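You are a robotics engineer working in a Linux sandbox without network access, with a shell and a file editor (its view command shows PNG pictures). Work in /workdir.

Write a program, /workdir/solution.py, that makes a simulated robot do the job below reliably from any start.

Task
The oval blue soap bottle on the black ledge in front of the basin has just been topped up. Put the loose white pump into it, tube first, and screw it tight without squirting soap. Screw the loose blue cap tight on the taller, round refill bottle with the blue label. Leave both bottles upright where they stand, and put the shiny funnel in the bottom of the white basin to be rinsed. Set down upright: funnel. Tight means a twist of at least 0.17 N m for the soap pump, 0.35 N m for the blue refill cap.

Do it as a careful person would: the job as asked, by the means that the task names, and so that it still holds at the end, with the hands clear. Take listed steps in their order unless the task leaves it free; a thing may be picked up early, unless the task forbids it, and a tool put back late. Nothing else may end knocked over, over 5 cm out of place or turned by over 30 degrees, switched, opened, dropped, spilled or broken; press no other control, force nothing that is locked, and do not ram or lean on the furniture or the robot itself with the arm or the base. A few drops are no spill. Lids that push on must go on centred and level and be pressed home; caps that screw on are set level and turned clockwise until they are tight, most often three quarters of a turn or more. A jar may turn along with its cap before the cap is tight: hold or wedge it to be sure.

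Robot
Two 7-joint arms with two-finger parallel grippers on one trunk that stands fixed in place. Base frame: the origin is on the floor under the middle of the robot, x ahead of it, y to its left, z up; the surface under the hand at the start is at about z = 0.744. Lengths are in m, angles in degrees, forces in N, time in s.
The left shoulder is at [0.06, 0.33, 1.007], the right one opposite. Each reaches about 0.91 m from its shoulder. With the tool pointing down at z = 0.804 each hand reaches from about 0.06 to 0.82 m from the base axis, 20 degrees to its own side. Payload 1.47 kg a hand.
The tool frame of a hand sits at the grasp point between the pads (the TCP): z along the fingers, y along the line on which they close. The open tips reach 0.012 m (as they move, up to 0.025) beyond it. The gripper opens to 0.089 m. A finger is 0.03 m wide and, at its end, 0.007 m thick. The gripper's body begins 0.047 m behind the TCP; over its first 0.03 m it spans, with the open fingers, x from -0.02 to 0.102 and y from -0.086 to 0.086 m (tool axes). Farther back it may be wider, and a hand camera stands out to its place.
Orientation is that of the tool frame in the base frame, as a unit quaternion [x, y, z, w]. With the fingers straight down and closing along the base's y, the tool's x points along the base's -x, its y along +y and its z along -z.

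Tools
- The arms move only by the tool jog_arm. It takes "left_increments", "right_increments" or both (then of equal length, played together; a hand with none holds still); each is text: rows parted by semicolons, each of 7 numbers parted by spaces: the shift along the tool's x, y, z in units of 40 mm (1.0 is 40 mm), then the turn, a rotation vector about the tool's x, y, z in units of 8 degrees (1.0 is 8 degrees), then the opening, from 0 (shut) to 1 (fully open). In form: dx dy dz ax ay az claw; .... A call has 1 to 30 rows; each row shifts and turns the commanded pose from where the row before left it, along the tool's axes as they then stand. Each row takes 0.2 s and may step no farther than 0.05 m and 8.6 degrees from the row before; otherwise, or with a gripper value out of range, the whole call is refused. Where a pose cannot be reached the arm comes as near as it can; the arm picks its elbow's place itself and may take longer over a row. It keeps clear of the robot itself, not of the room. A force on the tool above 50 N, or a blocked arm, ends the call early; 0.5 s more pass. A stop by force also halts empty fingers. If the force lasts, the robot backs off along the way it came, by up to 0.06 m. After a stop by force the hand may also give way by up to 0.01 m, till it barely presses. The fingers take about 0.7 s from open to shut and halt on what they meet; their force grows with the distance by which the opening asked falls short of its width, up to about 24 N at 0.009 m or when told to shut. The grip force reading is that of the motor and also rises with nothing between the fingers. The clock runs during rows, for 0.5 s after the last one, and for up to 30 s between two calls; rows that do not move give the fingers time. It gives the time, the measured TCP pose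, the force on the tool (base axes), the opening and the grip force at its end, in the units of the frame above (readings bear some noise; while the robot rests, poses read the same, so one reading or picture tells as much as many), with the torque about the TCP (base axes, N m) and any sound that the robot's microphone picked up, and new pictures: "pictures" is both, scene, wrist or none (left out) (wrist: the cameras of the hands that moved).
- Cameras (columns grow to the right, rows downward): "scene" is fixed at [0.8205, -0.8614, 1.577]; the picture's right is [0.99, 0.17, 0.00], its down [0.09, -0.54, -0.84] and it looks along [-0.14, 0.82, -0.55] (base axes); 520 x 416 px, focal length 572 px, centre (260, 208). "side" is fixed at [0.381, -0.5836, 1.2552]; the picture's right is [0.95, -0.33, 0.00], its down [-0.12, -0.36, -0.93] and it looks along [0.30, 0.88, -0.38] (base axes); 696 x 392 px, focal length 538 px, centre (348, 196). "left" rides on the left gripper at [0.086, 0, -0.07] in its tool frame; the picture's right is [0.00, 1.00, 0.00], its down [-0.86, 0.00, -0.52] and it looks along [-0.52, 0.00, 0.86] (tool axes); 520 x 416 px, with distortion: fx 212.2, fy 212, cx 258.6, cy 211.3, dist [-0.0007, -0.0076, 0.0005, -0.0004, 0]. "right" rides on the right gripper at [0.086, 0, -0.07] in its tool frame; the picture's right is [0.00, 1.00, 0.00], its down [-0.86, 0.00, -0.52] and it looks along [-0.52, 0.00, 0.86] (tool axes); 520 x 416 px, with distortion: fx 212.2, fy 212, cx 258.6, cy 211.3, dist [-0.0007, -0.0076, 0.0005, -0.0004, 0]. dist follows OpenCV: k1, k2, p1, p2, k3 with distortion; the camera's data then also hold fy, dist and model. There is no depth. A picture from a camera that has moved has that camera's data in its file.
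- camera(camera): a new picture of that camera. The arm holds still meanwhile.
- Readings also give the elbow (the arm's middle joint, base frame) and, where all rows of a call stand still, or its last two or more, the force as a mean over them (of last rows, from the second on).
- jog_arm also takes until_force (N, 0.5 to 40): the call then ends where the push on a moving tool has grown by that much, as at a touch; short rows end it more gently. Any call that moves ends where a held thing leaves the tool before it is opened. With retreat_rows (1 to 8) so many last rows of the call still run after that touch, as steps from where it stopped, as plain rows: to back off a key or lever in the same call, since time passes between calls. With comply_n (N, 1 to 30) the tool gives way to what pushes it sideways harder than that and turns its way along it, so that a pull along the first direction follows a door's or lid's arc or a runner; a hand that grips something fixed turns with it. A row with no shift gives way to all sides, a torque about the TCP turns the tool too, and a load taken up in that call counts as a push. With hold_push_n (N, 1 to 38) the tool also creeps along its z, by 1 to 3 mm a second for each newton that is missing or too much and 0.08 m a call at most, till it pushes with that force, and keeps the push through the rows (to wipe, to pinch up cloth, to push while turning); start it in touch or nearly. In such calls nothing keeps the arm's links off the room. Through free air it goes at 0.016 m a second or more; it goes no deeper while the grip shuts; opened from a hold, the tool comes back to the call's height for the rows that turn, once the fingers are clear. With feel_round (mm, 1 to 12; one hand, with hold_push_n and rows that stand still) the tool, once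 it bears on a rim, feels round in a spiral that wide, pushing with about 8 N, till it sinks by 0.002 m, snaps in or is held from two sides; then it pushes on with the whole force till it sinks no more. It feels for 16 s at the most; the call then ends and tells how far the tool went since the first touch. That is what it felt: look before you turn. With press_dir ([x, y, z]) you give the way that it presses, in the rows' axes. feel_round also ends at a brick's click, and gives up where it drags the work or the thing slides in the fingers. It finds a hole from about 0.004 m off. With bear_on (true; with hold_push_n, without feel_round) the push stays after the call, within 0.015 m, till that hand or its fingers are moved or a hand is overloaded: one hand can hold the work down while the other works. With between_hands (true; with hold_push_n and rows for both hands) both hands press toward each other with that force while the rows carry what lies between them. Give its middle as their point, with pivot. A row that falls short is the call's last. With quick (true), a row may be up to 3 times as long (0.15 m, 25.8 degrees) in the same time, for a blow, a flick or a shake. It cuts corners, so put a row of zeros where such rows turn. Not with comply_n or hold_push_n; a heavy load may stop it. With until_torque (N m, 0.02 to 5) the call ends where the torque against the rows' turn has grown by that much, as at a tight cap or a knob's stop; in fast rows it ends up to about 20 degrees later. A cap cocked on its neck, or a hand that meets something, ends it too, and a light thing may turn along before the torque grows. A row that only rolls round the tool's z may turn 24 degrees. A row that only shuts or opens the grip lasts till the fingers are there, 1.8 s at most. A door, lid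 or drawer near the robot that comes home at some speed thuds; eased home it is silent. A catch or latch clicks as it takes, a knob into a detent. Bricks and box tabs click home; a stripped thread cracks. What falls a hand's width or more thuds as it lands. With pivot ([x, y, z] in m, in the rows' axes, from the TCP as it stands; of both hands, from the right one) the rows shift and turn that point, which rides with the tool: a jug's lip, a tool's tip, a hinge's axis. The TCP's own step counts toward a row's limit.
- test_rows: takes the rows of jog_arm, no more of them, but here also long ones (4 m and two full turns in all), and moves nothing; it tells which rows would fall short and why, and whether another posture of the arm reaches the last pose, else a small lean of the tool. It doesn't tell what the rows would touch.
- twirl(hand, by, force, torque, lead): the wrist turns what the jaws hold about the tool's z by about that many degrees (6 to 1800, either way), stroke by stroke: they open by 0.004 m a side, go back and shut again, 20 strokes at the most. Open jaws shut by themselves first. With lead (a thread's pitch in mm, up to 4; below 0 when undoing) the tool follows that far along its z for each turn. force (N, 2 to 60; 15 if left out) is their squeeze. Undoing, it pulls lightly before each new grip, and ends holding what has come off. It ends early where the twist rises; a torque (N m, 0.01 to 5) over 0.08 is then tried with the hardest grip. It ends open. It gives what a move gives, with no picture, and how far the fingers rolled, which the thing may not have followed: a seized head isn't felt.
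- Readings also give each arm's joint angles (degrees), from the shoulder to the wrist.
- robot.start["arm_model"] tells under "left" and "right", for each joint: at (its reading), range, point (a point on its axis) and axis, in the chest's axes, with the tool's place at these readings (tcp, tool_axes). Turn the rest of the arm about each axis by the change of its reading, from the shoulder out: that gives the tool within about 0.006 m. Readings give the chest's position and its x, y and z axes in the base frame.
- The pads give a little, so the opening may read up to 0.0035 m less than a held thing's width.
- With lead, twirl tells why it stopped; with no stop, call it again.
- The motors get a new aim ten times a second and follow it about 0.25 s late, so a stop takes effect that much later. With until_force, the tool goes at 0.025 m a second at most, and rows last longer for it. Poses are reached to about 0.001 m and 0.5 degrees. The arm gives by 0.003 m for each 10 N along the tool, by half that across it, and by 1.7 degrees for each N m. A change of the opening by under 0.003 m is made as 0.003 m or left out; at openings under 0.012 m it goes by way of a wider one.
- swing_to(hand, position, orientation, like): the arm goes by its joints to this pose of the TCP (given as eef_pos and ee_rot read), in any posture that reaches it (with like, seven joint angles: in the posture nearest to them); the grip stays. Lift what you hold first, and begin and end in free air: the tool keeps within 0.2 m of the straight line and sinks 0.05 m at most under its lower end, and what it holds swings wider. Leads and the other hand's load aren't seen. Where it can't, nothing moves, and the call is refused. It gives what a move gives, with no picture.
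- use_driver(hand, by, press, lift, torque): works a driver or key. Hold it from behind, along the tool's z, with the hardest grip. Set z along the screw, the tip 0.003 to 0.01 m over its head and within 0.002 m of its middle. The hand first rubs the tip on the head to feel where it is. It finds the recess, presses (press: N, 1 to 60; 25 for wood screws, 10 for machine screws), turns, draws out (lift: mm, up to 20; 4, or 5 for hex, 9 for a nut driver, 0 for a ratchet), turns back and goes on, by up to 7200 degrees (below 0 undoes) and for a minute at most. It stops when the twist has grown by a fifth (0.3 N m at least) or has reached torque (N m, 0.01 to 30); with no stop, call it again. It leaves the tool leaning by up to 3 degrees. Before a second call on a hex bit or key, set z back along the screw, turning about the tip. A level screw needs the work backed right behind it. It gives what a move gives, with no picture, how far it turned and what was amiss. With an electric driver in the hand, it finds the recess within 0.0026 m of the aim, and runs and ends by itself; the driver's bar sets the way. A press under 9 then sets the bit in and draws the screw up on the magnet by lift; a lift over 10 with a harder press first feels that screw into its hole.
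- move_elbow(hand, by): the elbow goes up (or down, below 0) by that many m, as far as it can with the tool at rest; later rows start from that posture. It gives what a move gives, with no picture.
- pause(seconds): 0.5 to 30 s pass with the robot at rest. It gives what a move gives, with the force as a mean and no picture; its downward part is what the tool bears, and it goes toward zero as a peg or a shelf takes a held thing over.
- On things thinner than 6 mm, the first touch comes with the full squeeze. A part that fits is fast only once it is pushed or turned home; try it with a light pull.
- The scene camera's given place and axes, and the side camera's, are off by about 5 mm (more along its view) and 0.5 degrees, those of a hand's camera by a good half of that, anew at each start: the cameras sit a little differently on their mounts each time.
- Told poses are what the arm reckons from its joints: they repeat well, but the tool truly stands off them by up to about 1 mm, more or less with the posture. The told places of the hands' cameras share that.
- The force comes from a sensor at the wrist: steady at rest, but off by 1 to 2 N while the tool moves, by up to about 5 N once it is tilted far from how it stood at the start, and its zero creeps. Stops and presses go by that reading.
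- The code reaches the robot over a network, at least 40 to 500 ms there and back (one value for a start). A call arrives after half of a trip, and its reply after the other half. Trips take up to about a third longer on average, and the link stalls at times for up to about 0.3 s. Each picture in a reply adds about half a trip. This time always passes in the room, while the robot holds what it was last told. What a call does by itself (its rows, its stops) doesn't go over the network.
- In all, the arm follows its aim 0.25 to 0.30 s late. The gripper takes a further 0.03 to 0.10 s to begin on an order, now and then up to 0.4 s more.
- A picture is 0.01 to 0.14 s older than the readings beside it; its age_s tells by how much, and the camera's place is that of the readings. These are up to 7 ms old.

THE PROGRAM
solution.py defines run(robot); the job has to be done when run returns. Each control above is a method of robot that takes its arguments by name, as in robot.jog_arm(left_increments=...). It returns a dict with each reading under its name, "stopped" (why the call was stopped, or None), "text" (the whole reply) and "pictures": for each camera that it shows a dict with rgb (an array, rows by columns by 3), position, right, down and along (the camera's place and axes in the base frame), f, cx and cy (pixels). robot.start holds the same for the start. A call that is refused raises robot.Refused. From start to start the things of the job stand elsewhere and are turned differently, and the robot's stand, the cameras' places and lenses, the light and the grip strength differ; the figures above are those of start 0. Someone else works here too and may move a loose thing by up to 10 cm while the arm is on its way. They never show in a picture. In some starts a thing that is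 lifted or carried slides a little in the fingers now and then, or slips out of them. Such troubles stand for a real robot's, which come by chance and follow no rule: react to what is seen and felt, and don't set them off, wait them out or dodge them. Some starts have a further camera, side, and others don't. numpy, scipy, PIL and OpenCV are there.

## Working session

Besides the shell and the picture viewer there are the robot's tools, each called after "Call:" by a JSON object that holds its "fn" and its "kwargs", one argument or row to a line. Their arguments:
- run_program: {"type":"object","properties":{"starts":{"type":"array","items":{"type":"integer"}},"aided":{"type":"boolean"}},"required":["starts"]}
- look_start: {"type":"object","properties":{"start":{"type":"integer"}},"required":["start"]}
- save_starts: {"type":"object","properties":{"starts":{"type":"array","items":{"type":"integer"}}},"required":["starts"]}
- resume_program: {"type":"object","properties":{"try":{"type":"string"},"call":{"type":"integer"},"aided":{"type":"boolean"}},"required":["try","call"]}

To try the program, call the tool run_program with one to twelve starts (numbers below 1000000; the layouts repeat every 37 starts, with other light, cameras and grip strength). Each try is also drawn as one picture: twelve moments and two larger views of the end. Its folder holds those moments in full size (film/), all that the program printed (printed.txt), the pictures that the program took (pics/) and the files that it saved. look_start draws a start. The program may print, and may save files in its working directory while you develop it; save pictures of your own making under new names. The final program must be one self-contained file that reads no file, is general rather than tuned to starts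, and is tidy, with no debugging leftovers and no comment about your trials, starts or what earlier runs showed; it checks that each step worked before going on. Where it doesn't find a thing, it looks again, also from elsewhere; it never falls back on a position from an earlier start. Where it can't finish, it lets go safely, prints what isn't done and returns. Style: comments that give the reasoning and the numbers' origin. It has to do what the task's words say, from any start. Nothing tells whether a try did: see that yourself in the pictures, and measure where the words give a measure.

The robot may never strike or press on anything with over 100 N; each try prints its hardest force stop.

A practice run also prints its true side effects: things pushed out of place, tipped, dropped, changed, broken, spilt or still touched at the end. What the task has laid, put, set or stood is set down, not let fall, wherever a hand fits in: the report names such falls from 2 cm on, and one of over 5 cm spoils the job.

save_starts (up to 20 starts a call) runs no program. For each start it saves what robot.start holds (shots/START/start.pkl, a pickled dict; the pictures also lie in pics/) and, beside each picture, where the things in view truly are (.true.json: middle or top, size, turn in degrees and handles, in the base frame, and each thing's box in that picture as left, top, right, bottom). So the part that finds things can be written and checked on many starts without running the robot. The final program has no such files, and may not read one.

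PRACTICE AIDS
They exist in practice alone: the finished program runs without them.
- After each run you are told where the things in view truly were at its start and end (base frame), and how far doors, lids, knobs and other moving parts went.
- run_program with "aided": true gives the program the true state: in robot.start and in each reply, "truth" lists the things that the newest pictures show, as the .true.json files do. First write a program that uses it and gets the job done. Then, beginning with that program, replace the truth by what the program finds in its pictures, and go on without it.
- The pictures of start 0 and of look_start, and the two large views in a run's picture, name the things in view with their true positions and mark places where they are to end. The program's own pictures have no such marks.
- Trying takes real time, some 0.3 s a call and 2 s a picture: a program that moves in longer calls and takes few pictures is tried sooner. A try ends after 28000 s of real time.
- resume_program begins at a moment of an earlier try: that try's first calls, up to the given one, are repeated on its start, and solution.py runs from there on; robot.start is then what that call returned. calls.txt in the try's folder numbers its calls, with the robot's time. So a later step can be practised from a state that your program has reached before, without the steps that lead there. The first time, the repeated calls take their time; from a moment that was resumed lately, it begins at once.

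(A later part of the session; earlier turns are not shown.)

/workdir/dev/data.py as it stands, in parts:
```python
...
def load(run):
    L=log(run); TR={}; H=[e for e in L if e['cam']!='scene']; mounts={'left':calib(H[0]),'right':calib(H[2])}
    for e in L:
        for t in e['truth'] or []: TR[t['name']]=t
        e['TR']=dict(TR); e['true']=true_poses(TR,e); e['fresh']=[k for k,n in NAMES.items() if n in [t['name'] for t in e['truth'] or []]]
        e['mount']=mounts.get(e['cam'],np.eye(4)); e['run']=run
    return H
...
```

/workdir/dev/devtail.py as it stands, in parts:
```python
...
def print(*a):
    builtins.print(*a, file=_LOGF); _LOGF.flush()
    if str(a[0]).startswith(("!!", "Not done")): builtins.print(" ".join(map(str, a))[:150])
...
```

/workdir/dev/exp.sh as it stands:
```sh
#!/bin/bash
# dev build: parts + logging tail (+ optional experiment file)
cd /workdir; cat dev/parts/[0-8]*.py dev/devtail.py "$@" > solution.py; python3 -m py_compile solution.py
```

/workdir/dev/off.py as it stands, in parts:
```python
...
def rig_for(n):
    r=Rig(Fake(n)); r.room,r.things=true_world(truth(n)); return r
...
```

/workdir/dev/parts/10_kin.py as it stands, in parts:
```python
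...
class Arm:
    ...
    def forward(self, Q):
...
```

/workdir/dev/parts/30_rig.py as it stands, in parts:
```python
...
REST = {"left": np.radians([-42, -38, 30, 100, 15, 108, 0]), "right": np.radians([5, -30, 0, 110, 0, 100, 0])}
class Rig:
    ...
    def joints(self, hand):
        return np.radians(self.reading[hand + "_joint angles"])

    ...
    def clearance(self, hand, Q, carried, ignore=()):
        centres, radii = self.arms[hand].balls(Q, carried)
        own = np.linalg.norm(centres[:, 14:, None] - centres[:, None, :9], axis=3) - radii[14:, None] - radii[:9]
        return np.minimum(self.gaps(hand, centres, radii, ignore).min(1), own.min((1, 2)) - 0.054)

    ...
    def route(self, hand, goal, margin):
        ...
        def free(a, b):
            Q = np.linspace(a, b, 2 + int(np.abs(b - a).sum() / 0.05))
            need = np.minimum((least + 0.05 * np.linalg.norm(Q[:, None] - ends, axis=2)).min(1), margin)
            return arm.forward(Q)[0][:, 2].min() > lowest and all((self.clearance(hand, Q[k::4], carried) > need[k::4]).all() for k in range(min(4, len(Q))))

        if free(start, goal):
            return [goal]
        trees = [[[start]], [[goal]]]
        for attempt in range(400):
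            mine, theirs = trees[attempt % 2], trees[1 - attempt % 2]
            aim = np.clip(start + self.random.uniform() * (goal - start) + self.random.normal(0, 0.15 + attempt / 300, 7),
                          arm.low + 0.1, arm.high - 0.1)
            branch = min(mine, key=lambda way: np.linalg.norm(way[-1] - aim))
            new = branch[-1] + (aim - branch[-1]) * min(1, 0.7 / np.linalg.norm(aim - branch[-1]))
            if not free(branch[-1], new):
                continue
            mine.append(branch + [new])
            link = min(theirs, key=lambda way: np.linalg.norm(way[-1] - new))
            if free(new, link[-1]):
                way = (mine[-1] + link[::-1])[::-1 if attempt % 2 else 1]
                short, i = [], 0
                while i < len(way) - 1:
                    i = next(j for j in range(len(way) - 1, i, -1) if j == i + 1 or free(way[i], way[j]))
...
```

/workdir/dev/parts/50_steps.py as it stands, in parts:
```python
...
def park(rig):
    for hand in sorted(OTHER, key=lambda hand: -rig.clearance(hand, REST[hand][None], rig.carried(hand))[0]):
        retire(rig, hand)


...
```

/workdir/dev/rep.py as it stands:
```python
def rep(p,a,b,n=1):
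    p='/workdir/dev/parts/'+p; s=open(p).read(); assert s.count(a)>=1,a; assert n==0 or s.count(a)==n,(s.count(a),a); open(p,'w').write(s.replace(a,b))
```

```bash
cd /workdir && cat dev/parts/50_steps.py
```

```text
TIGHT = {"pump": 0.17, "cap": 0.35}
PITCH = 0.003
RISE = {"pump": 0.06, "cap": 0.03}
FACINGS = range(-180, 180, 15)
TUBE_TIP = np.array([-0.006, 0, -0.1095])


def retire(rig, hand):
    """Takes an empty hand up out of the things and back to its own side."""
    if rig.tool(hand)[2, 3] < 0.95:
        rig.move(hand, rig.way_up(hand, 0.96 - rig.tool(hand)[2, 3]))
    if np.abs(rig.joints(hand) - REST[hand]).max() > 0.25:
        rig.swing(hand, REST[hand])


def park(rig):
    for hand in sorted(OTHER, key=lambda hand: -rig.clearance(hand, REST[hand][None], rig.carried(hand))[0]):
        retire(rig, hand)


def face_basin(rig, hand):
    """Calibrates the hand's camera against the basin; gives its view of the basin."""
    for y in (0, -0.05, 0.05):
        options = [(abs(facing) * 1e-4, [rig.room @ pose([0, y, BASIN_Z] - 0.23 * R @ unit([-0.086, 0, 0.07]), R)])
                   for facing in range(-45, 46, 15) for lean in (80, 65, 50) for R in [tool_axes(facing, lean)]]
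        rig.go(hand, options, 0.05)
        if calibrate(rig, hand):
            break
    return look(rig, hand)


def overview(rig, hand, y):
    """The view of the ledge from above its front edge."""
    retire(rig, OTHER[hand])
    rig.go(hand, [(abs(facing) * 1e-4 + 0.1 * up, [rig.room @ pose([-0.36, y, 1.02 + up], tool_axes(facing, 40))])
                  for facing in (0, -20, 20, -40, 40) for up in (0, 0.05)])
    return look(rig, hand)


def locate(rig, names):
    """Searches, from one pair of places after the other, until these things are known."""
    for left, right in ((0.06, -0.13), (0.14, -0.03), (-0.05, -0.28)):
        if all(name in rig.things for name in names):
            return
        park(rig)
        views = [overview(rig, "left", left), overview(rig, "right", right)]
        for name in ("soap", "refill", "funnel", "pump", "cap"):
            if name not in rig.things:
                find(rig, name, views)
    for name in names:
        if name not in rig.things:
            raise Unfinished("the %s is nowhere to be seen" % name)


def survey(rig):
    """Finds the basin, which places the whole room, and calibrates the hands' cameras."""
    if rig.room is None and not find_basin(rig, [View(picture) for picture in rig.robot.start["pictures"].values()]):
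        for hand in OTHER:
            rig.move(hand, [pose(rig.tool(hand)[:3, 3], turn([0, 1, 0], -20) @ rig.tool(hand)[:3, :3])])
        if not find_basin(rig, [View(rig.picture(camera)) for camera in rig.robot.start["pictures"]]):
            raise Unfinished("the basin is nowhere to be seen")
    views = []
    for hand in OTHER:
        park(rig)
        views.append(face_basin(rig, hand))
    if not find_basin(rig, views):
        raise Unfinished("the basin is not where it seemed to be")


def collar_grips(P):
    """Ways to pinch the lying pump's collar: (penalty, tool pose)."""
    x = unit(P[:3, 2] * [1, 1, 0])
    grips = []
    for roll in (0, 10, -10, 15, -15, 20, -20, 25, -25):
        for lean in (0, -5, 5, -10, 10):
            R = turn(x, roll) @ tool_axes(azimuth(x), lean)
            corners = np.array([(a, b, 0) for a in (-0.015, 0.015) for b in (-0.025, 0.025)]) @ R.T
            depth = min(0.011, (0.0138 + corners[:, 2].min()) / -R[2, 2])
            if depth > 0.003:
                grips.append((1.2 * (0.011 - depth), pose(P[:3, 3] + 0.005 * x + (depth - tip_reach(0.032)) * R[:, 2], R)))
    return grips


def side_grip(foot, facing, lean, width):
    """A pinch on something round and upright, with the fingers' lowest corner level with `foot`."""
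    R = tool_axes(facing, lean)
    return pose(foot + 0.015 * (lean - 45) / 45 * heading(facing) + R @ [0.015, 0, -tip_reach(width)], R)


def round_grips(rig, hand, name, goals, use, ignore=()):
    """Ways to pinch a round thing, as a function of its pose; each lean is rated by the room it leaves at the goals."""
    def grips(foot, lean):
        return [side_grip(foot + GRIP_Z[name] * UP, facing, lean, WIDTH[name]) for facing in FACINGS]

    room = {lean: rig.choose(hand, [(0, use(G)) for goal in goals for G in grips(goal, lean)],
                             hand_balls(WIDTH[name] + 0.012), ignore)[0] for lean in (0, 20, 35, 50, 60, 70)}
    return lambda T: [(0.02 - room[lean] + lean * 1e-4, G) for lean in room if room[lean] > 0.006 for G in grips(T[:3, 3], lean)]


def pinch(rig, hand, name):
    """Shuts the fingers; if they meet a round thing's width, notes it as held, centred and squared by the flat pads."""
    if abs(rig.grip(hand, 0) - WIDTH[name]) > 0.003:
        return False
    D = np.linalg.inv(rig.tool(hand)) @ rig.things[name]
    square = Rotation.align_vectors([D[:3, 2] * (1, 0, 1)], [D[:3, 2]])[0].as_matrix()
    rig.held[hand] = (name, pose(D[:3, 3] * (1, 0, 1), square @ D[:3, :3]))
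    return True


def release(rig, hand, opening, back):
    if rig.held[hand]:
        rig.things[rig.held[hand][0]] = rig.holding(hand)
    rig.held[hand] = None
    rig.grip(hand, opening)
    if back:
        rig.move(hand, [backed(rig.tool(hand), back)])


def take(rig, hand, name, grips, opening, lift):
    """Picks a thing up, looking at it twice more on the way down in case it has been moved."""
    for attempt in range(4):
        planned = rig.things[name]
        options = [(penalty, [before, G, before, shifted(before, max(0, lift - 0.03) * UP)]) for penalty, G in grips(planned)
                   for before in (backed(G, 0.06), shifted(backed(G, 0.03), 0.05 * UP))]
        before, G = rig.go(hand, options, opening, [name])[:2]
        for approach in (pose(0.3 * before[:3, 3] + 0.7 * G[:3, 3], G[:3, :3]), G):
            confirm(rig, name, [look(rig, hand)])
            change = rig.things[name] @ np.linalg.inv(planned)
            if distance(change @ G, G) > 0.012:
                break
            if rig.jog(hand, [change @ approach], step=0.005, until_force=5) and distance(rig.tool(hand), change @ G) > 0.003:
                break
        else:
            if pinch(rig, hand, name):
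                way = rig.way_up(hand, lift)
                rig.way_back = [T @ rig.held[hand][1] for T in way[::-1]]
                rig.move(hand, way)
                return
        rig.grip(hand, opening)
        rig.move(hand, [before])
    raise Unfinished("the %s could not be gripped" % name)


def upright(rig, hand, centre, facing=None):
    """The tool pose at which the held thing stands upright with its origin at `centre`."""
    T, R = rig.tool(hand), rig.held[hand][1][:3, :3]
    level = Rotation.align_vectors([UP], [T[:3, :3] @ R[:, 2]])[0].as_matrix() @ T[:3, :3]
    if facing is not None:
        level = turn(UP, facing - 90 - azimuth(level[:, 1])) @ level
    return pose(centre - level @ rig.held[hand][1][:3, 3], level)


def feel_way(rig, hand, T):
    """Moves slowly and stops at a light touch; tells whether there was one."""
    return bool(rig.jog(hand, [T], step=0.004, until_force=3))


def thread_tube(rig, hand):
    """Feeds the held pump's tube into the soap bottle, until the collar is just above the neck."""
    def measure():
        views = [look(rig, hand)]
        check_held(rig, hand, views)
        confirm(rig, "soap", views)
        seen.append(rig.things["soap"][:3, 3])
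        rig.things["soap"] = pose(np.median(seen[-5:], 0), rig.things["soap"][:3, :3])

    seen = []
    above = SEAT_Z["pump"] + 0.1265
    options = [(abs(facing - 10) * 1e-4, [upright(rig, hand, rig.axis("soap", z), facing) for z in (above, SEAT_Z["pump"])])
               for facing in range(-10, 70, 10)]
    rig.go(hand, options, ignore=["soap"])
    for attempt in range(8):
        measure()
        T = upright(rig, hand, rig.axis("soap", above - 0.008))
        T = shifted(T, (rig.axis("soap", 0) - place(T @ rig.held[hand][1], TUBE_TIP)) * [1, 1, 0])
        if distance(T, rig.tool(hand)) > 0.003:
            rig.move(hand, [T], step=0.015)
        elif not feel_way(rig, hand, shifted(T, -0.025 * UP)):
            break
        else:
            rig.move(hand, [shifted(T, 0.008 * UP)], step=0.015)
    else:
        raise Unfinished("the tube does not go into the bottle")
    for z in (0.056, 0.022):
        measure()
        if feel_way(rig, hand, upright(rig, hand, rig.axis("soap", SEAT_Z["pump"] + z))):
            raise Unfinished("the pump catches in the neck")


def seat(rig, hand, top, cameras):
    """Sets the held top level over the neck and lowers it until the thread bears it."""
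    def height():
        return rig.holding(hand)[2, 3] - SEAT_Z[top]

    def lower(T):
        rig.jog(hand, [T, shifted(T, (rig.tool(hand)[2, 3] - height() - 0.004 - T[2, 3]) * UP)], step=0.0015, until_force=3)

    bottle = BOTTLE[top]
    for attempt in range(12):
        for _ in range(3):
            check_held(rig, hand, [look(rig, camera) for camera in cameras])
            T = upright(rig, hand, rig.axis(bottle, SEAT_Z[top] + 0.015))
            near = distance(T, rig.tool(hand)) < 0.003
            feel_way(rig, hand, T)
            if near:
                break
        lower(shifted(T, min(0.0015, 0.0005 * attempt) * heading(137.5 * attempt)))
        T = rig.tool(hand)
        if height() > 0.006 and rig.claw[OTHER[hand]] == 0:
            rig.jog(hand, [], rest=2, hold_push_n=8, feel_round=4, press_dir=[float(v) for v in -T[2, :3]])
        elif height() > 0.006:
            radii = (0.0033, 0.0012) if attempt % 2 == 0 else (0.002, 0.002)
            rig.move(hand, [shifted(T, np.interp(k, [0, 27], radii) * heading(45 * k + 100 * attempt) + (0.0006 - 0.000063 * k) * UP)
                            for k in range(28)])
            lower(shifted(T, -0.0011 * UP))
        if height() < 0.006:
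            check_held(rig, hand, [look(rig, camera) for camera in cameras])
        if height() < 0.003:
            rig.things[bottle] = pose([*rig.holding(hand)[:2, 3], LEDGE_Z], rig.things[bottle][:3, :3])
            rig.turned[top] = 0
            return
        rig.move(hand, [shifted(rig.tool(hand), (0.015 - height()) * UP)])
    raise Unfinished("the %s does not go over the neck" % top)


def hold(rig, hand, top):
    """Grips this top's bottle from the side, so that it can't turn along."""
    bottle = BOTTLE[top]
    for attempt in range(4):
        planned = rig.things[bottle]
        if bottle == "soap":
            square = (azimuth(planned[:3, 1]) + 90) % 180 - 90
            ways = [(abs(skew) * 8e-4 + (z - 0.783) * 0.3, square + skew, z) for skew in (0, 5, -5) for z in (0.783, 0.792)]
        else:
            ways = [(abs(facing - 60) * 1e-4, facing, 0.83) for facing in range(0, 100, 15)]
        options = [(penalty + (90 - lean) * 5e-4, [backed(G, 0.065), backed(G, 0.005)]) for penalty, facing, z in ways
                   for lean in (90, 83) for G in [pose(rig.axis(bottle, z), tool_axes(facing, lean))]]
        before, G = rig.go(hand, options, OPEN, [bottle, top] if rig.on_bottle(top) else [bottle])
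        confirm(rig, bottle, [look(rig, hand)])
        change = rig.things[bottle] @ np.linalg.inv(planned)
        if distance(change @ G, G) > 0.012:
            continue
        if (not rig.jog(hand, [change @ before, change @ G], step=0.005, until_force=5)
                and abs(rig.grip(hand, 0) - WIDTH[bottle]) < 0.005):
            T = rig.tool(hand)
            rig.things[bottle] = shifted(rig.things[bottle], T[:3, 1] * [1, 1, 0] * (T[:3, 1] @ (T[:3, 3] - rig.axis(bottle, T[2, 3]))))
            return
        release(rig, hand, OPEN, 0.06)
    raise Unfinished("the %s bottle could not be held" % bottle)


def strokes(G, centre, degrees, rise):
    return [shifted(G, rise * UP), G] + [about(centre, -a) @ G for a in np.linspace(0, degrees, 1 + math.ceil(degrees / 20))[1:]]


def regrip(rig, hand, top):
    """Takes the top that sits on its bottle from above, in a posture that leaves room to turn it."""
    bottle, opening = BOTTLE[top], WIDTH[top] + 0.01
    for attempt in range(4):
        nozzle, centre = rig.things[top][:3, 0], rig.axis(bottle, min(rig.things[top][2, 3], SEAT_Z[top] + 0.008))
        if top == "pump":
            ways = [(azimuth(nozzle) + a, 0) for a in (0, 180)]
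        else:
            ways = [(facing, lean) for facing in range(-180, 180, 20) for lean in (0, 20, 35)]
        options = [((180 - degrees) * 5e-5 + lean * 1e-4,
                    strokes(side_grip(centre + GRIP_Z[top] * UP, facing, lean, WIDTH[top]), centre, degrees, RISE[top]))
                   for facing, lean in ways for degrees in (180, 100, 60)]
        before, G = rig.go(hand, options, opening, [top, bottle])[:2]
        check_top(rig, top, [look(rig, hand), look(rig, OTHER[hand])])
        if top == "pump" and abs(rig.things[top][:3, 0] @ G[:3, 1]) > math.sin(math.radians(10)):
            continue
        shift = rig.things[top][:3, 3] - centre
        if not rig.jog(hand, [shifted(before, shift), shifted(G, shift)], step=0.005, until_force=3) and pinch(rig, hand, top):
            return
        rig.grip(hand, opening)
        rig.move(hand, [shifted(before, shift)])
    raise Unfinished("the %s could not be gripped on its bottle" % top)


def free_turn(rig, hand, centre, opening, ignore):
    """How many degrees the hand can turn clockwise about the upright through `centre`."""
    Q, T, carried = rig.joints(hand)[None], rig.tool(hand), hand_balls(opening)
    for degrees in range(0, 300, 10):
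        Q, margin = rig.rate(hand, Q, [about(centre, -degrees - 10) @ T], carried, ignore)
        if margin[0] < LEAST_GAP - 0.001:
            return degrees
    return 300


def stroke(rig, hand, top, centre, limit):
    """Turns the gripped top clockwise by up to `limit` degrees; gives the degrees turned and the twist it bears."""
    start, zero, turned, twists = rig.tool(hand), rig.twist(hand, centre), 0, []
    while turned < limit - 2:
        snug = len(twists) > 0 and (len(twists) < 3 or max(twists[-3:]) > 0.08)
        if not snug:
            twists = []
        end = min(limit, turned + (3 if snug else 120))
        poses = [shifted(about(centre, -a) @ start, -PITCH * a / 360 * UP) for a in [*np.arange(turned, end, 5)[1:], end]]
        before = azimuth(rig.tool(hand)[:3, 1])
        stopped = rig.jog(hand, poses, rest=2, **({} if snug else {"until_torque": 0.12}))
        turned += (before - azimuth(rig.tool(hand)[:3, 1]) + 90) % 360 - 90
        twist = rig.twist(hand, centre) - zero
        if snug or stopped or twist > 0.1:
            twists.append(twist)
        if len(twists) > 1 and min(twists[-2:]) > 1.35 * TIGHT[top] or len(twists) > 18:
            break
    return turned, np.median(twists[-3:]) if twists else 0.0


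def screw(rig, hand, top):
    """Turns the top stroke by stroke until it is tight."""
    opening = WIDTH[top] + 0.01
    for attempt in range(14):
        if not rig.held[hand]:
            regrip(rig, hand, top)
        if rig.holding(hand)[2, 3] > SEAT_Z[top] + 0.003:
            seat(rig, hand, top, list(OTHER))
        centre = rig.holding(hand)[:3, 3]
        turned, twist = stroke(rig, hand, top, centre, free_turn(rig, hand, centre, opening, [top, BOTTLE[top]]))
        rig.turned[top] += turned
        release(rig, hand, opening, 0)
        rig.move(hand, [shifted(rig.tool(hand), RISE[top] * UP)])
        if twist > 1.15 * TIGHT[top]:
            if rig.turned[top] < 270:
                raise Unfinished("the %s is cocked on its neck" % top)
            return
    raise Unfinished("the %s does not get tight" % top)


def close_soap(rig):
    locate(rig, ["soap", "pump"])
    retire(rig, "left")
    if not rig.on_bottle("pump"):
        take(rig, "right", "pump", collar_grips, 0.037, 0.14)
        thread_tube(rig, "right")
        seat(rig, "right", "pump", ["right"])
        release(rig, "right", 0.045, 0.06)
    hold(rig, "right", "pump")
    screw(rig, "left", "pump")
    release(rig, "right", OPEN, 0.07)


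def close_refill(rig):
    hand, ignore = "left", ["cap", "refill"]
    locate(rig, ignore)
    hold(rig, "right", "cap")
    if not rig.on_bottle("cap"):
        centre = rig.axis("refill", SEAT_Z["cap"])
        take(rig, hand, "cap", round_grips(rig, hand, "cap", [centre], lambda G: strokes(G, centre, 60, 0.04), ignore), 0.045, 0.04)
        rig.go(hand, [((180 - degrees) * 5e-5, strokes(upright(rig, hand, centre, facing), centre, degrees, 0.04))
                      for facing in FACINGS for degrees in (180, 100, 60)], ignore=ignore)
        feel_way(rig, hand, shifted(rig.tool(hand), -0.02 * UP))
        seat(rig, hand, "cap", list(OTHER))
    screw(rig, hand, "cap")
    release(rig, "right", OPEN, 0.07)


def tip_grips(T):
    """Shallow pinches on the funnel's spout, with no more than the fingertips' upper corners past it."""
    return [(abs(facing) * 2e-5 + (0.008 - depth) * 1.5 + aside,
             pose(T[:3, 3] + 0.062 * UP + depth * heading(facing) + R @ [-0.014, aside, -tip_reach(0.018)], R))
            for facing in range(-20, 26, 5) for lean in (35, 50, 65, 80) for depth, aside in ((0.008, 0), (0.005, 0.002))
            for R in [tool_axes(facing, lean)]]


def draw_out(rig, hand):
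    """Slides the funnel out from under the basin's overhang, back the way that the fingers came."""
    take(rig, hand, "funnel", tip_grips, 0.018, 0)
    T = rig.tool(hand)
    rig.jog(hand, [shifted(T, -0.055 * unit(T[:3, 2] * [1, 1, 0]))], step=0.005, until_force=4)
    release(rig, hand, 0.03, 0.05)


def rinse_funnel(rig):
    hand = "left"
    locate(rig, ["funnel"])
    if -0.02 < rim_distance(place(np.linalg.inv(rig.room), rig.things["funnel"][:3, 3])) < 0.028:
        draw_out(rig, hand)
    spots = [place(rig.room, [x, y, BASIN_Z]) for x in (-0.03, 0.01) for y in (0.073, -0.073)]
    take(rig, hand, "funnel", round_grips(rig, hand, "funnel", spots, lambda G: [shifted(G, 0.1 * UP), G, backed(G, 0.05)]), 0.024, 0.15)
    options = [(0, [shifted(G, 0.1 * UP), shifted(G, 0.004 * UP)]) for spot in spots for facing in FACINGS for G in [upright(rig, hand, spot, facing)]]
    G = rig.go(hand, options)[1]
    rig.move(hand, [shifted(G, 0.02 * UP)], step=0.015)
    rig.jog(hand, [shifted(G, -0.018 * UP)], step=0.0015, until_force=2.5)
    check_held(rig, hand, [look(rig, hand)])
    release(rig, hand, 0.04, 0.06)
    rig.things["funnel"] = pose([*rig.things["funnel"][:2, 3], BASIN_Z])
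    confirm(rig, "funnel", [look(rig, hand)])


def let_go(rig):
    """Leaves a held top on its bottle, puts anything else back the way it was taken, and frees the bottle last."""
    for hand in sorted(OTHER, key=lambda hand: not rig.held[hand]):
        if rig.held[hand]:
            name, grip = rig.held[hand]
            if rig.on_bottle(name):
                feel_way(rig, hand, upright(rig, hand, rig.axis(BOTTLE[name], SEAT_Z[name])))
            elif len(rig.way_back) > 1:
                way = [T @ np.linalg.inv(grip) for T in rig.way_back]
                rig.move(hand, rig.way_up(hand, 0.02))
                rig.go(hand, [(0, way[:-3])], ignore=["soap", "refill"])
                rig.jog(hand, way + [shifted(way[-1], -0.008 * UP)], step=0.004, until_force=3)
        if rig.claw[hand] == 0:
            release(rig, hand, min(OPEN, max(0.04, rig.opening(hand) + 0.015)), 0.06)
```

```bash
cd /workdir && cat > /tmp/s1.py <<'EOF'
import pickle,glob,numpy as np,os
np.set_printoptions(precision=2,suppress=True,linewidth=200)
rows=[]
for d in glob.glob('shots/*/start.pkl'):
    n=int(d.split('/')[1]); s=pickle.load(open(d,'rb'))
    rows.append([n,*s['left_eef_pos'],*s['right_eef_pos'],*s['left_joint angles'][:4],*s['right_joint angles'][:4]])
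R=np.array(sorted(rows)); print(len(R))
print(np.percentile(R[:,1:],[0,2,10,50,90,98,100],axis=0))
print(R[np.argsort(-R[:,2])[:6]])
print(R[np.argsort(R[:,5])[:4]])
EOF
python3 /tmp/s1.py | cut -c1-200
```

```text
101
[[   0.17    0.18    1.03    0.32   -0.11    1.05 -145.3   -71.5   -28.6    96.6     5.7   -18.2   -39.4    80.1 ]
 [   0.32    0.2     1.05    0.32   -0.11    1.05 -101.3   -49.5   -27.3   101.6    14.8   -15.9   -16.9    80.6 ]
 [   0.34    0.24    1.06    0.38   -0.08    1.05  -65.7   -43.6   -21.7   110.8    24.7   -13.     -4.7    83.6 ]
 [   0.38    0.34    1.1     0.39   -0.04    1.09  -45.4   -33.6    27.    120.4    35.9    -6.      4.6    97.2 ]
 [   0.45    0.39    1.15    0.46   -0.      1.14   45.8   -23.3    45.5   126.1    43.2     9.4    13.1   111.1 ]
 [   0.48    0.44    1.16    0.5     0.02    1.15   56.7   -10.3    53.4   129.8    55.6    11.4    22.6   113.6 ]
 [   0.49    0.83    1.16    0.53    0.04    1.16   63.2    30.7    85.1   130.     85.2    17.3    25.3   117.6 ]]
[[  75.      0.17    0.83    1.03    0.39   -0.06    1.09 -145.3    30.7    85.1    96.6    36.    -10.1     3.4   106.8 ]
 [ 167.      0.48    0.44    1.06    0.39    0.03    1.08  -37.9   -10.3    21.3   111.4    42.4     1.4     4.7    97.2 ]
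 [  88.      0.45    0.44    1.09    0.39   -0.      1.12  -75.3   -23.     48.3   109.8    39.9    -1.3     4.7    92.9 ]
 [  93.      0.46    0.43    1.09    0.46    0.02    1.09  -81.1   -26.     52.7   110.5    32.9    11.4     9.2    83.5 ]
 [ 196.      0.43    0.41    1.05    0.46   -0.07    1.16  -69.6   -31.6    44.6   122.4    26.      2.3     7.5    83.2 ]
 [ 116.      0.43    0.41    1.15    0.39   -0.04    1.05  -56.4   -21.2    34.1   103.4    36.9    -8.1     4.    111.4 ]]
[[ 13.     0.41   0.22   1.09   0.38  -0.11   1.14  45.8  -23.5  -21.7  117.4   55.6  -18.2  -16.9  106.7 ]
 [222.     0.43   0.31   1.07   0.45  -0.11   1.05 -52.1  -31.2   41.9  121.2   35.9   -6.9   -6.3  110.8 ]
 [228.     0.37   0.27   1.1    0.38  -0.11   1.11  52.5  -36.6  -28.6  122.5   52.9  -18.   -14.6  111.1 ]
 [160.     0.31   0.24   1.15   0.38  -0.11   1.14  40.5  -39.2  -11.8  118.7   47.5  -15.9   -9.9  104.6 ]]
```

```bash
cd /workdir && cat > /tmp/s2.py <<'EOF'
exec(open('/workdir/dev/off.py').read())
def route(self, hand, goal, margin):
        arm, carried, start = self.arms[hand], self.carried(hand), self.joints(hand)
        ends = np.array([start, goal])
        least = np.minimum(self.clearance(hand, ends, carried), 0.02) - 0.003
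        lowest = arm.forward(ends)[0][:, 2].min() - 0.02

        def free(a, b):
            Q = np.linspace(a, b, 2 + int(np.abs(b - a).sum() / 0.05))
            need = np.minimum((least + 0.05 * np.linalg.norm(Q[:, None] - ends, axis=2)).min(1), margin)
            return arm.forward(Q)[0][:, 2].min() > lowest and all((self.clearance(hand, Q[k::4], carried) > need[k::4]).all() for k in range(min(4, len(Q))))

        if free(start, goal):
            return [goal]
        trees = [[[start]], [[goal]]]
        for attempt in range(N):
            mine, theirs = trees[attempt % 2], trees[1 - attempt % 2]
            aim = start + self.random.uniform() * (goal - start) + self.random.normal(0, 0.15 + min(1,attempt / 300), 7)
            if attempt > 200 and self.random.uniform() < P:
                aim[[1, 3]] = self.random.normal(MU, 0.3)
            aim = np.clip(aim, arm.low + 0.1, arm.high - 0.1)
            branch = min(mine, key=lambda way: np.linalg.norm(way[-1] - aim))
            new = branch[-1] + (aim - branch[-1]) * min(1, STEP / np.linalg.norm(aim - branch[-1]))
            if not free(branch[-1], new):
                continue
            mine.append(branch + [new])
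            link = min(theirs, key=lambda way: np.linalg.norm(way[-1] - new))
            if free(new, link[-1]):
                way = (mine[-1] + link[::-1])[::-1 if attempt % 2 else 1]
                short, i = [], 0
                while i < len(way) - 1:
                    i = next(j for j in range(len(way) - 1, i, -1) if j == i + 1 or free(way[i], way[j]))
                    short.append(way[i])
                return attempt, short
        return None,(len(trees[0]),len(trees[1]))
r=rig_for(75); r.things={}
N=1200
for P,MU,STEP in ((0.7,(-0.3,0.3),0.7),(0.7,(0,0.2),0.7),(0.7,(0,0.2),2),(0,(0,0.2),0.7)):
    out=[]
    for seed in range(5):
        r.random=np.random.default_rng(seed); t=time.time()
        a,w=route(r,'left',REST['left'],0.015); out.append((a,round(time.time()-t,1),len(w) if a else w))
    print(P,MU,STEP,out)
    if a: print(np.degrees(w).round(), r.arms['left'].forward(np.array(w))[0])
EOF
python3 /tmp/s2.py | cut -c1-200
```

```text
0.7 (-0.3, 0.3) 0.7 [(None, 3.4, (3, 208)), (None, 3.2, (4, 197)), (679, 2.1, 7), (None, 3.2, (9, 203)), (1032, 2.8, 5)]
[[-142.    3.   28.   63.   43.  109.   76.]
 [-105.   -5.  -24.   37.   38.  132.   60.]
 [-131.  -30.   -3.   18.  -10.   92.   72.]
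 [-106.  -30.   38.   37.  -19.   70.   98.]
 [ -42.  -38.   30.  100.   15.  108.    0.]] [[0.044 0.78  1.338]
 [0.01  0.604 1.447]
 [0.031 0.272 1.721]
 [0.265 0.426 1.738]
 [0.349 0.273 1.227]]
0.7 (0, 0.2) 0.7 [(None, 2.9, (11, 177)), (423, 1.3, 5), (834, 2.6, 6), (None, 3.1, (19, 191)), (1003, 2.6, 7)]
[[-155.    5.   49.   47.    8.  107.   53.]
 [-160.   11.   53.    3.   18.  138.   72.]
 [-141.   -2.   21.    9.  -18.  112.   66.]
 [-133.  -14.    8.   12.  -11.   78.   61.]
 [-121.  -21.   29.   15.    1.   50.   69.]
 [-108.  -22.  110.   48.   -5.   69.   79.]
 [ -42.  -38.   30.  100.   15.  108.    0.]] [[-0.052  0.762  1.378]
 [-0.023  0.571  1.477]
 [-0.126  0.515  1.598]
 [-0.013  0.41   1.776]
 [ 0.216  0.319  1.849]
 [ 0.629  0.142  1.442]
 [ 0.349  0.273  1.227]]
0.7 (0, 0.2) 2 [(None, 3.5, (2, 78)), (810, 2.5, 5), (1056, 3.3, 7), (None, 3.3, (3, 81)), (1137, 3.3, 6)]
[[-165.   16.   75.   43.   40.   76.   57.]
 [-158.   17.  116.    9.  -43.   94.    3.]
 [-108.   -9.   40.    3.  -56.  133.   49.]
 [-165.  -20.   42.    3.  -50.   37.   22.]
 [ -69.   -7.   41.    9.   18.  105.  -41.]
 [ -42.  -38.   30.  100.   15.  108.    0.]] [[ 0.052  0.817  1.567]
 [-0.066  0.676  1.634]
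 [-0.049  0.435  1.552]
 [ 0.272  0.264  1.862]
 [ 0.313  0.318  1.634]
 [ 0.349  0.273  1.227]]
0 (0, 0.2) 0.7 [(1147, 2.7, 8), (None, 2.4, (9, 124)), (None, 2.3, (5, 96)), (None, 2.3, (7, 108)), (None, 2.3, (9, 107))]
```

```bash
cd /workdir && cat > /tmp/s3.py <<'EOF'
exec(open('/workdir/dev/off.py').read())
def route(self, hand, goal, margin):
        arm, carried, start = self.arms[hand], self.carried(hand), self.joints(hand)
        ends = np.array([start, goal])
        least = np.minimum(self.clearance(hand, ends, carried), 0.02) - 0.003
        lowest = arm.forward(ends)[0][:, 2].min() - 0.02

        def free(a, b):
            Q = np.linspace(a, b, 2 + int(np.abs(b - a).sum() / 0.05))
            need = np.minimum((least + 0.05 * np.linalg.norm(Q[:, None] - ends, axis=2)).min(1), margin)
            return arm.forward(Q)[0][:, 2].min() > lowest and all((self.clearance(hand, Q[k::4], carried) > need[k::4]).all() for k in range(min(4, len(Q))))

        if free(start, goal):
            return [goal]
        trees = [[[start]], [[goal]]]
        for attempt in range(N):
            mine, theirs = trees[attempt % 2], trees[1 - attempt % 2]
            aim = start + self.random.uniform() * (goal - start) + self.random.normal(0, 0.15 + min(1,attempt / 300), 7)
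            if attempt > 200 and self.random.uniform() < P:
                aim[[1, 3]] = self.random.normal(MU, 0.3)
            aim = np.clip(aim, arm.low + 0.1, arm.high - 0.1)
            branch = min(mine, key=lambda way: np.linalg.norm(way[-1] - aim))
            new = branch[-1] + (aim - branch[-1]) * min(1, STEP / np.linalg.norm(aim - branch[-1]))
            if attempt > 200:
                near = np.clip(new*W + (1-W)*branch[-1] + self.random.normal(0, SD, (12, 7)), arm.low + 0.1, arm.high - 0.1)
                new = near[np.argmax(self.clearance(hand, near, carried))]
            if not free(branch[-1], new):
                continue
            mine.append(branch + [new])
            link = min(theirs, key=lambda way: np.linalg.norm(way[-1] - new))
            if free(new, link[-1]):
                way = (mine[-1] + link[::-1])[::-1 if attempt % 2 else 1]
                short, i = [], 0
                while i < len(way) - 1:
                    i = next(j for j in range(len(way) - 1, i, -1) if j == i + 1 or free(way[i], way[j]))
                    short.append(way[i])
                return attempt, short
        return None,(len(trees[0]),len(trees[1]))
r=rig_for(75); r.things={}
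N=1000; STEP=.7
for P,MU,W,SD in ((0.7,(0,0.2),1,.15),(0,(0,0.2),1,.15),(0,(0,0.2),.5,.15),(0,(0,0.2),.5,.25),(0.7,(0,0.2),.5,.15)):
    out=[]
    for seed in range(6):
        r.random=np.random.default_rng(seed); t=time.time()
        a,w=route(r,'left',REST['left'],0.02); out.append((a,round(time.time()-t,1),len(w) if a else w))
    print(P,MU,W,SD,out)
    if a: print(np.degrees(w).round())
EOF
python3 /tmp/s3.py | cut -c1-200
```

```text
0.7 (0, 0.2) 1 0.15 [(652, 3.3, 6), (598, 3.2, 6), (436, 2.0, 8), (550, 3.0, 7), (668, 3.3, 6), (619, 2.5, 4)]
[[-147.   -3.   20.   48.   50.  107.   60.]
 [-119.  -13.  -46.   31.  101.   47.  105.]
 [-114.  -18.    7.   16.   84.   79.   95.]
 [ -42.  -38.   30.  100.   15.  108.    0.]]
0 (0, 0.2) 1 0.15 [(None, 3.3, (11, 174)), (None, 3.3, (9, 189)), (None, 3.3, (29, 174)), (None, 3.3, (21, 192)), (920, 3.3, 7), (None, 3.3, (25, 176))]
0 (0, 0.2) 0.5 0.15 [(627, 2.6, 6), (990, 4.6, 10), (428, 1.6, 7), (999, 5.1, 9), (865, 4.4, 7), (None, 5.3, (95, 335))]
0 (0, 0.2) 0.5 0.25 [(None, 5.3, (55, 340)), (None, 5.1, (57, 355)), (562, 2.9, 7), (None, 5.5, (58, 354)), (894, 5.0, 7), (None, 5.5, (84, 349))]
0.7 (0, 0.2) 0.5 0.15 [(449, 2.6, 7), (725, 3.8, 6), (460, 2.4, 7), (419, 2.1, 8), (447, 2.1, 5), (370, 1.6, 6)]
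[[-153.   11.   57.   45.    7.  118.  118.]
 [-148.   11.   48.   21.    5.  118.   99.]
 [-145.    7.   35.    5.   21.  103.  104.]
 [-128.   -3.   -2.    3.    6.   89.  100.]
 [-121.  -34.   39.   12.    4.   93.  102.]
 [ -42.  -38.   30.  100.   15.  108.    0.]]
```

```bash
cd /workdir && python3 - <<'EOF'
import sys; sys.path.insert(0,'dev')
from rep import rep
rep('30_rig.py','''        for attempt in range(400):
            mine, theirs = trees[attempt % 2], trees[1 - attempt % 2]
            aim = np.clip(start + self.random.uniform() * (goal - start) + self.random.normal(0, 0.15 + attempt / 300, 7),
                          arm.low + 0.1, arm.high - 0.1)
            branch = min(mine, key=lambda way: np.linalg.norm(way[-1] - aim))
            new = branch[-1] + (aim - branch[-1]) * min(1, 0.7 / np.linalg.norm(aim - branch[-1]))
''','''        for attempt in range(1000):
            mine, theirs = trees[attempt % 2], trees[1 - attempt % 2]
            narrow = attempt > 300
            aim = start + self.random.uniform() * (goal - start) + self.random.normal(0, 0.15 + min(1, attempt / 300), 7)
            if narrow and self.random.uniform() < 0.7:
                aim[[1, 3]] = self.random.normal((0, 0.2), 0.3)
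            branch = min(mine, key=lambda way: np.linalg.norm(way[-1] - aim))
            step = (aim - branch[-1]) * min(1, 0.7 / np.linalg.norm(aim - branch[-1]))
            tries = np.clip(branch[-1] + (step / 2 + self.random.normal(0, 0.15, (12, 7)) if narrow else step[None]),
                            arm.low + 0.1, arm.high - 0.1)
            new = tries[np.argmax(self.clearance(hand, tries, carried))]
''')
EOF
cat > /tmp/s4.py <<'EOF'
exec(open('/workdir/dev/off.py').read())
for seed in range(4):
    r=rig_for(75); r.things={}; r.random=np.random.default_rng(seed); t=time.time()
    park(r); print(r.robot.hops, time.time()-t, np.degrees(r.joints('left')).round())
EOF
python3 /tmp/s4.py | cut -c1-200; dev/exp.sh
```

```text
11 4.492090463638306 [-42. -38.  30. 100.  15. 108.   0.]
11 2.0979504585266113 [-42. -38.  30. 100.  15. 108.   0.]
10 3.3546462059020996 [-42. -38.  30. 100.  15. 108.   0.]
9 2.27082896232605 [-42. -38.  30. 100.  15. 108.   0.]
```

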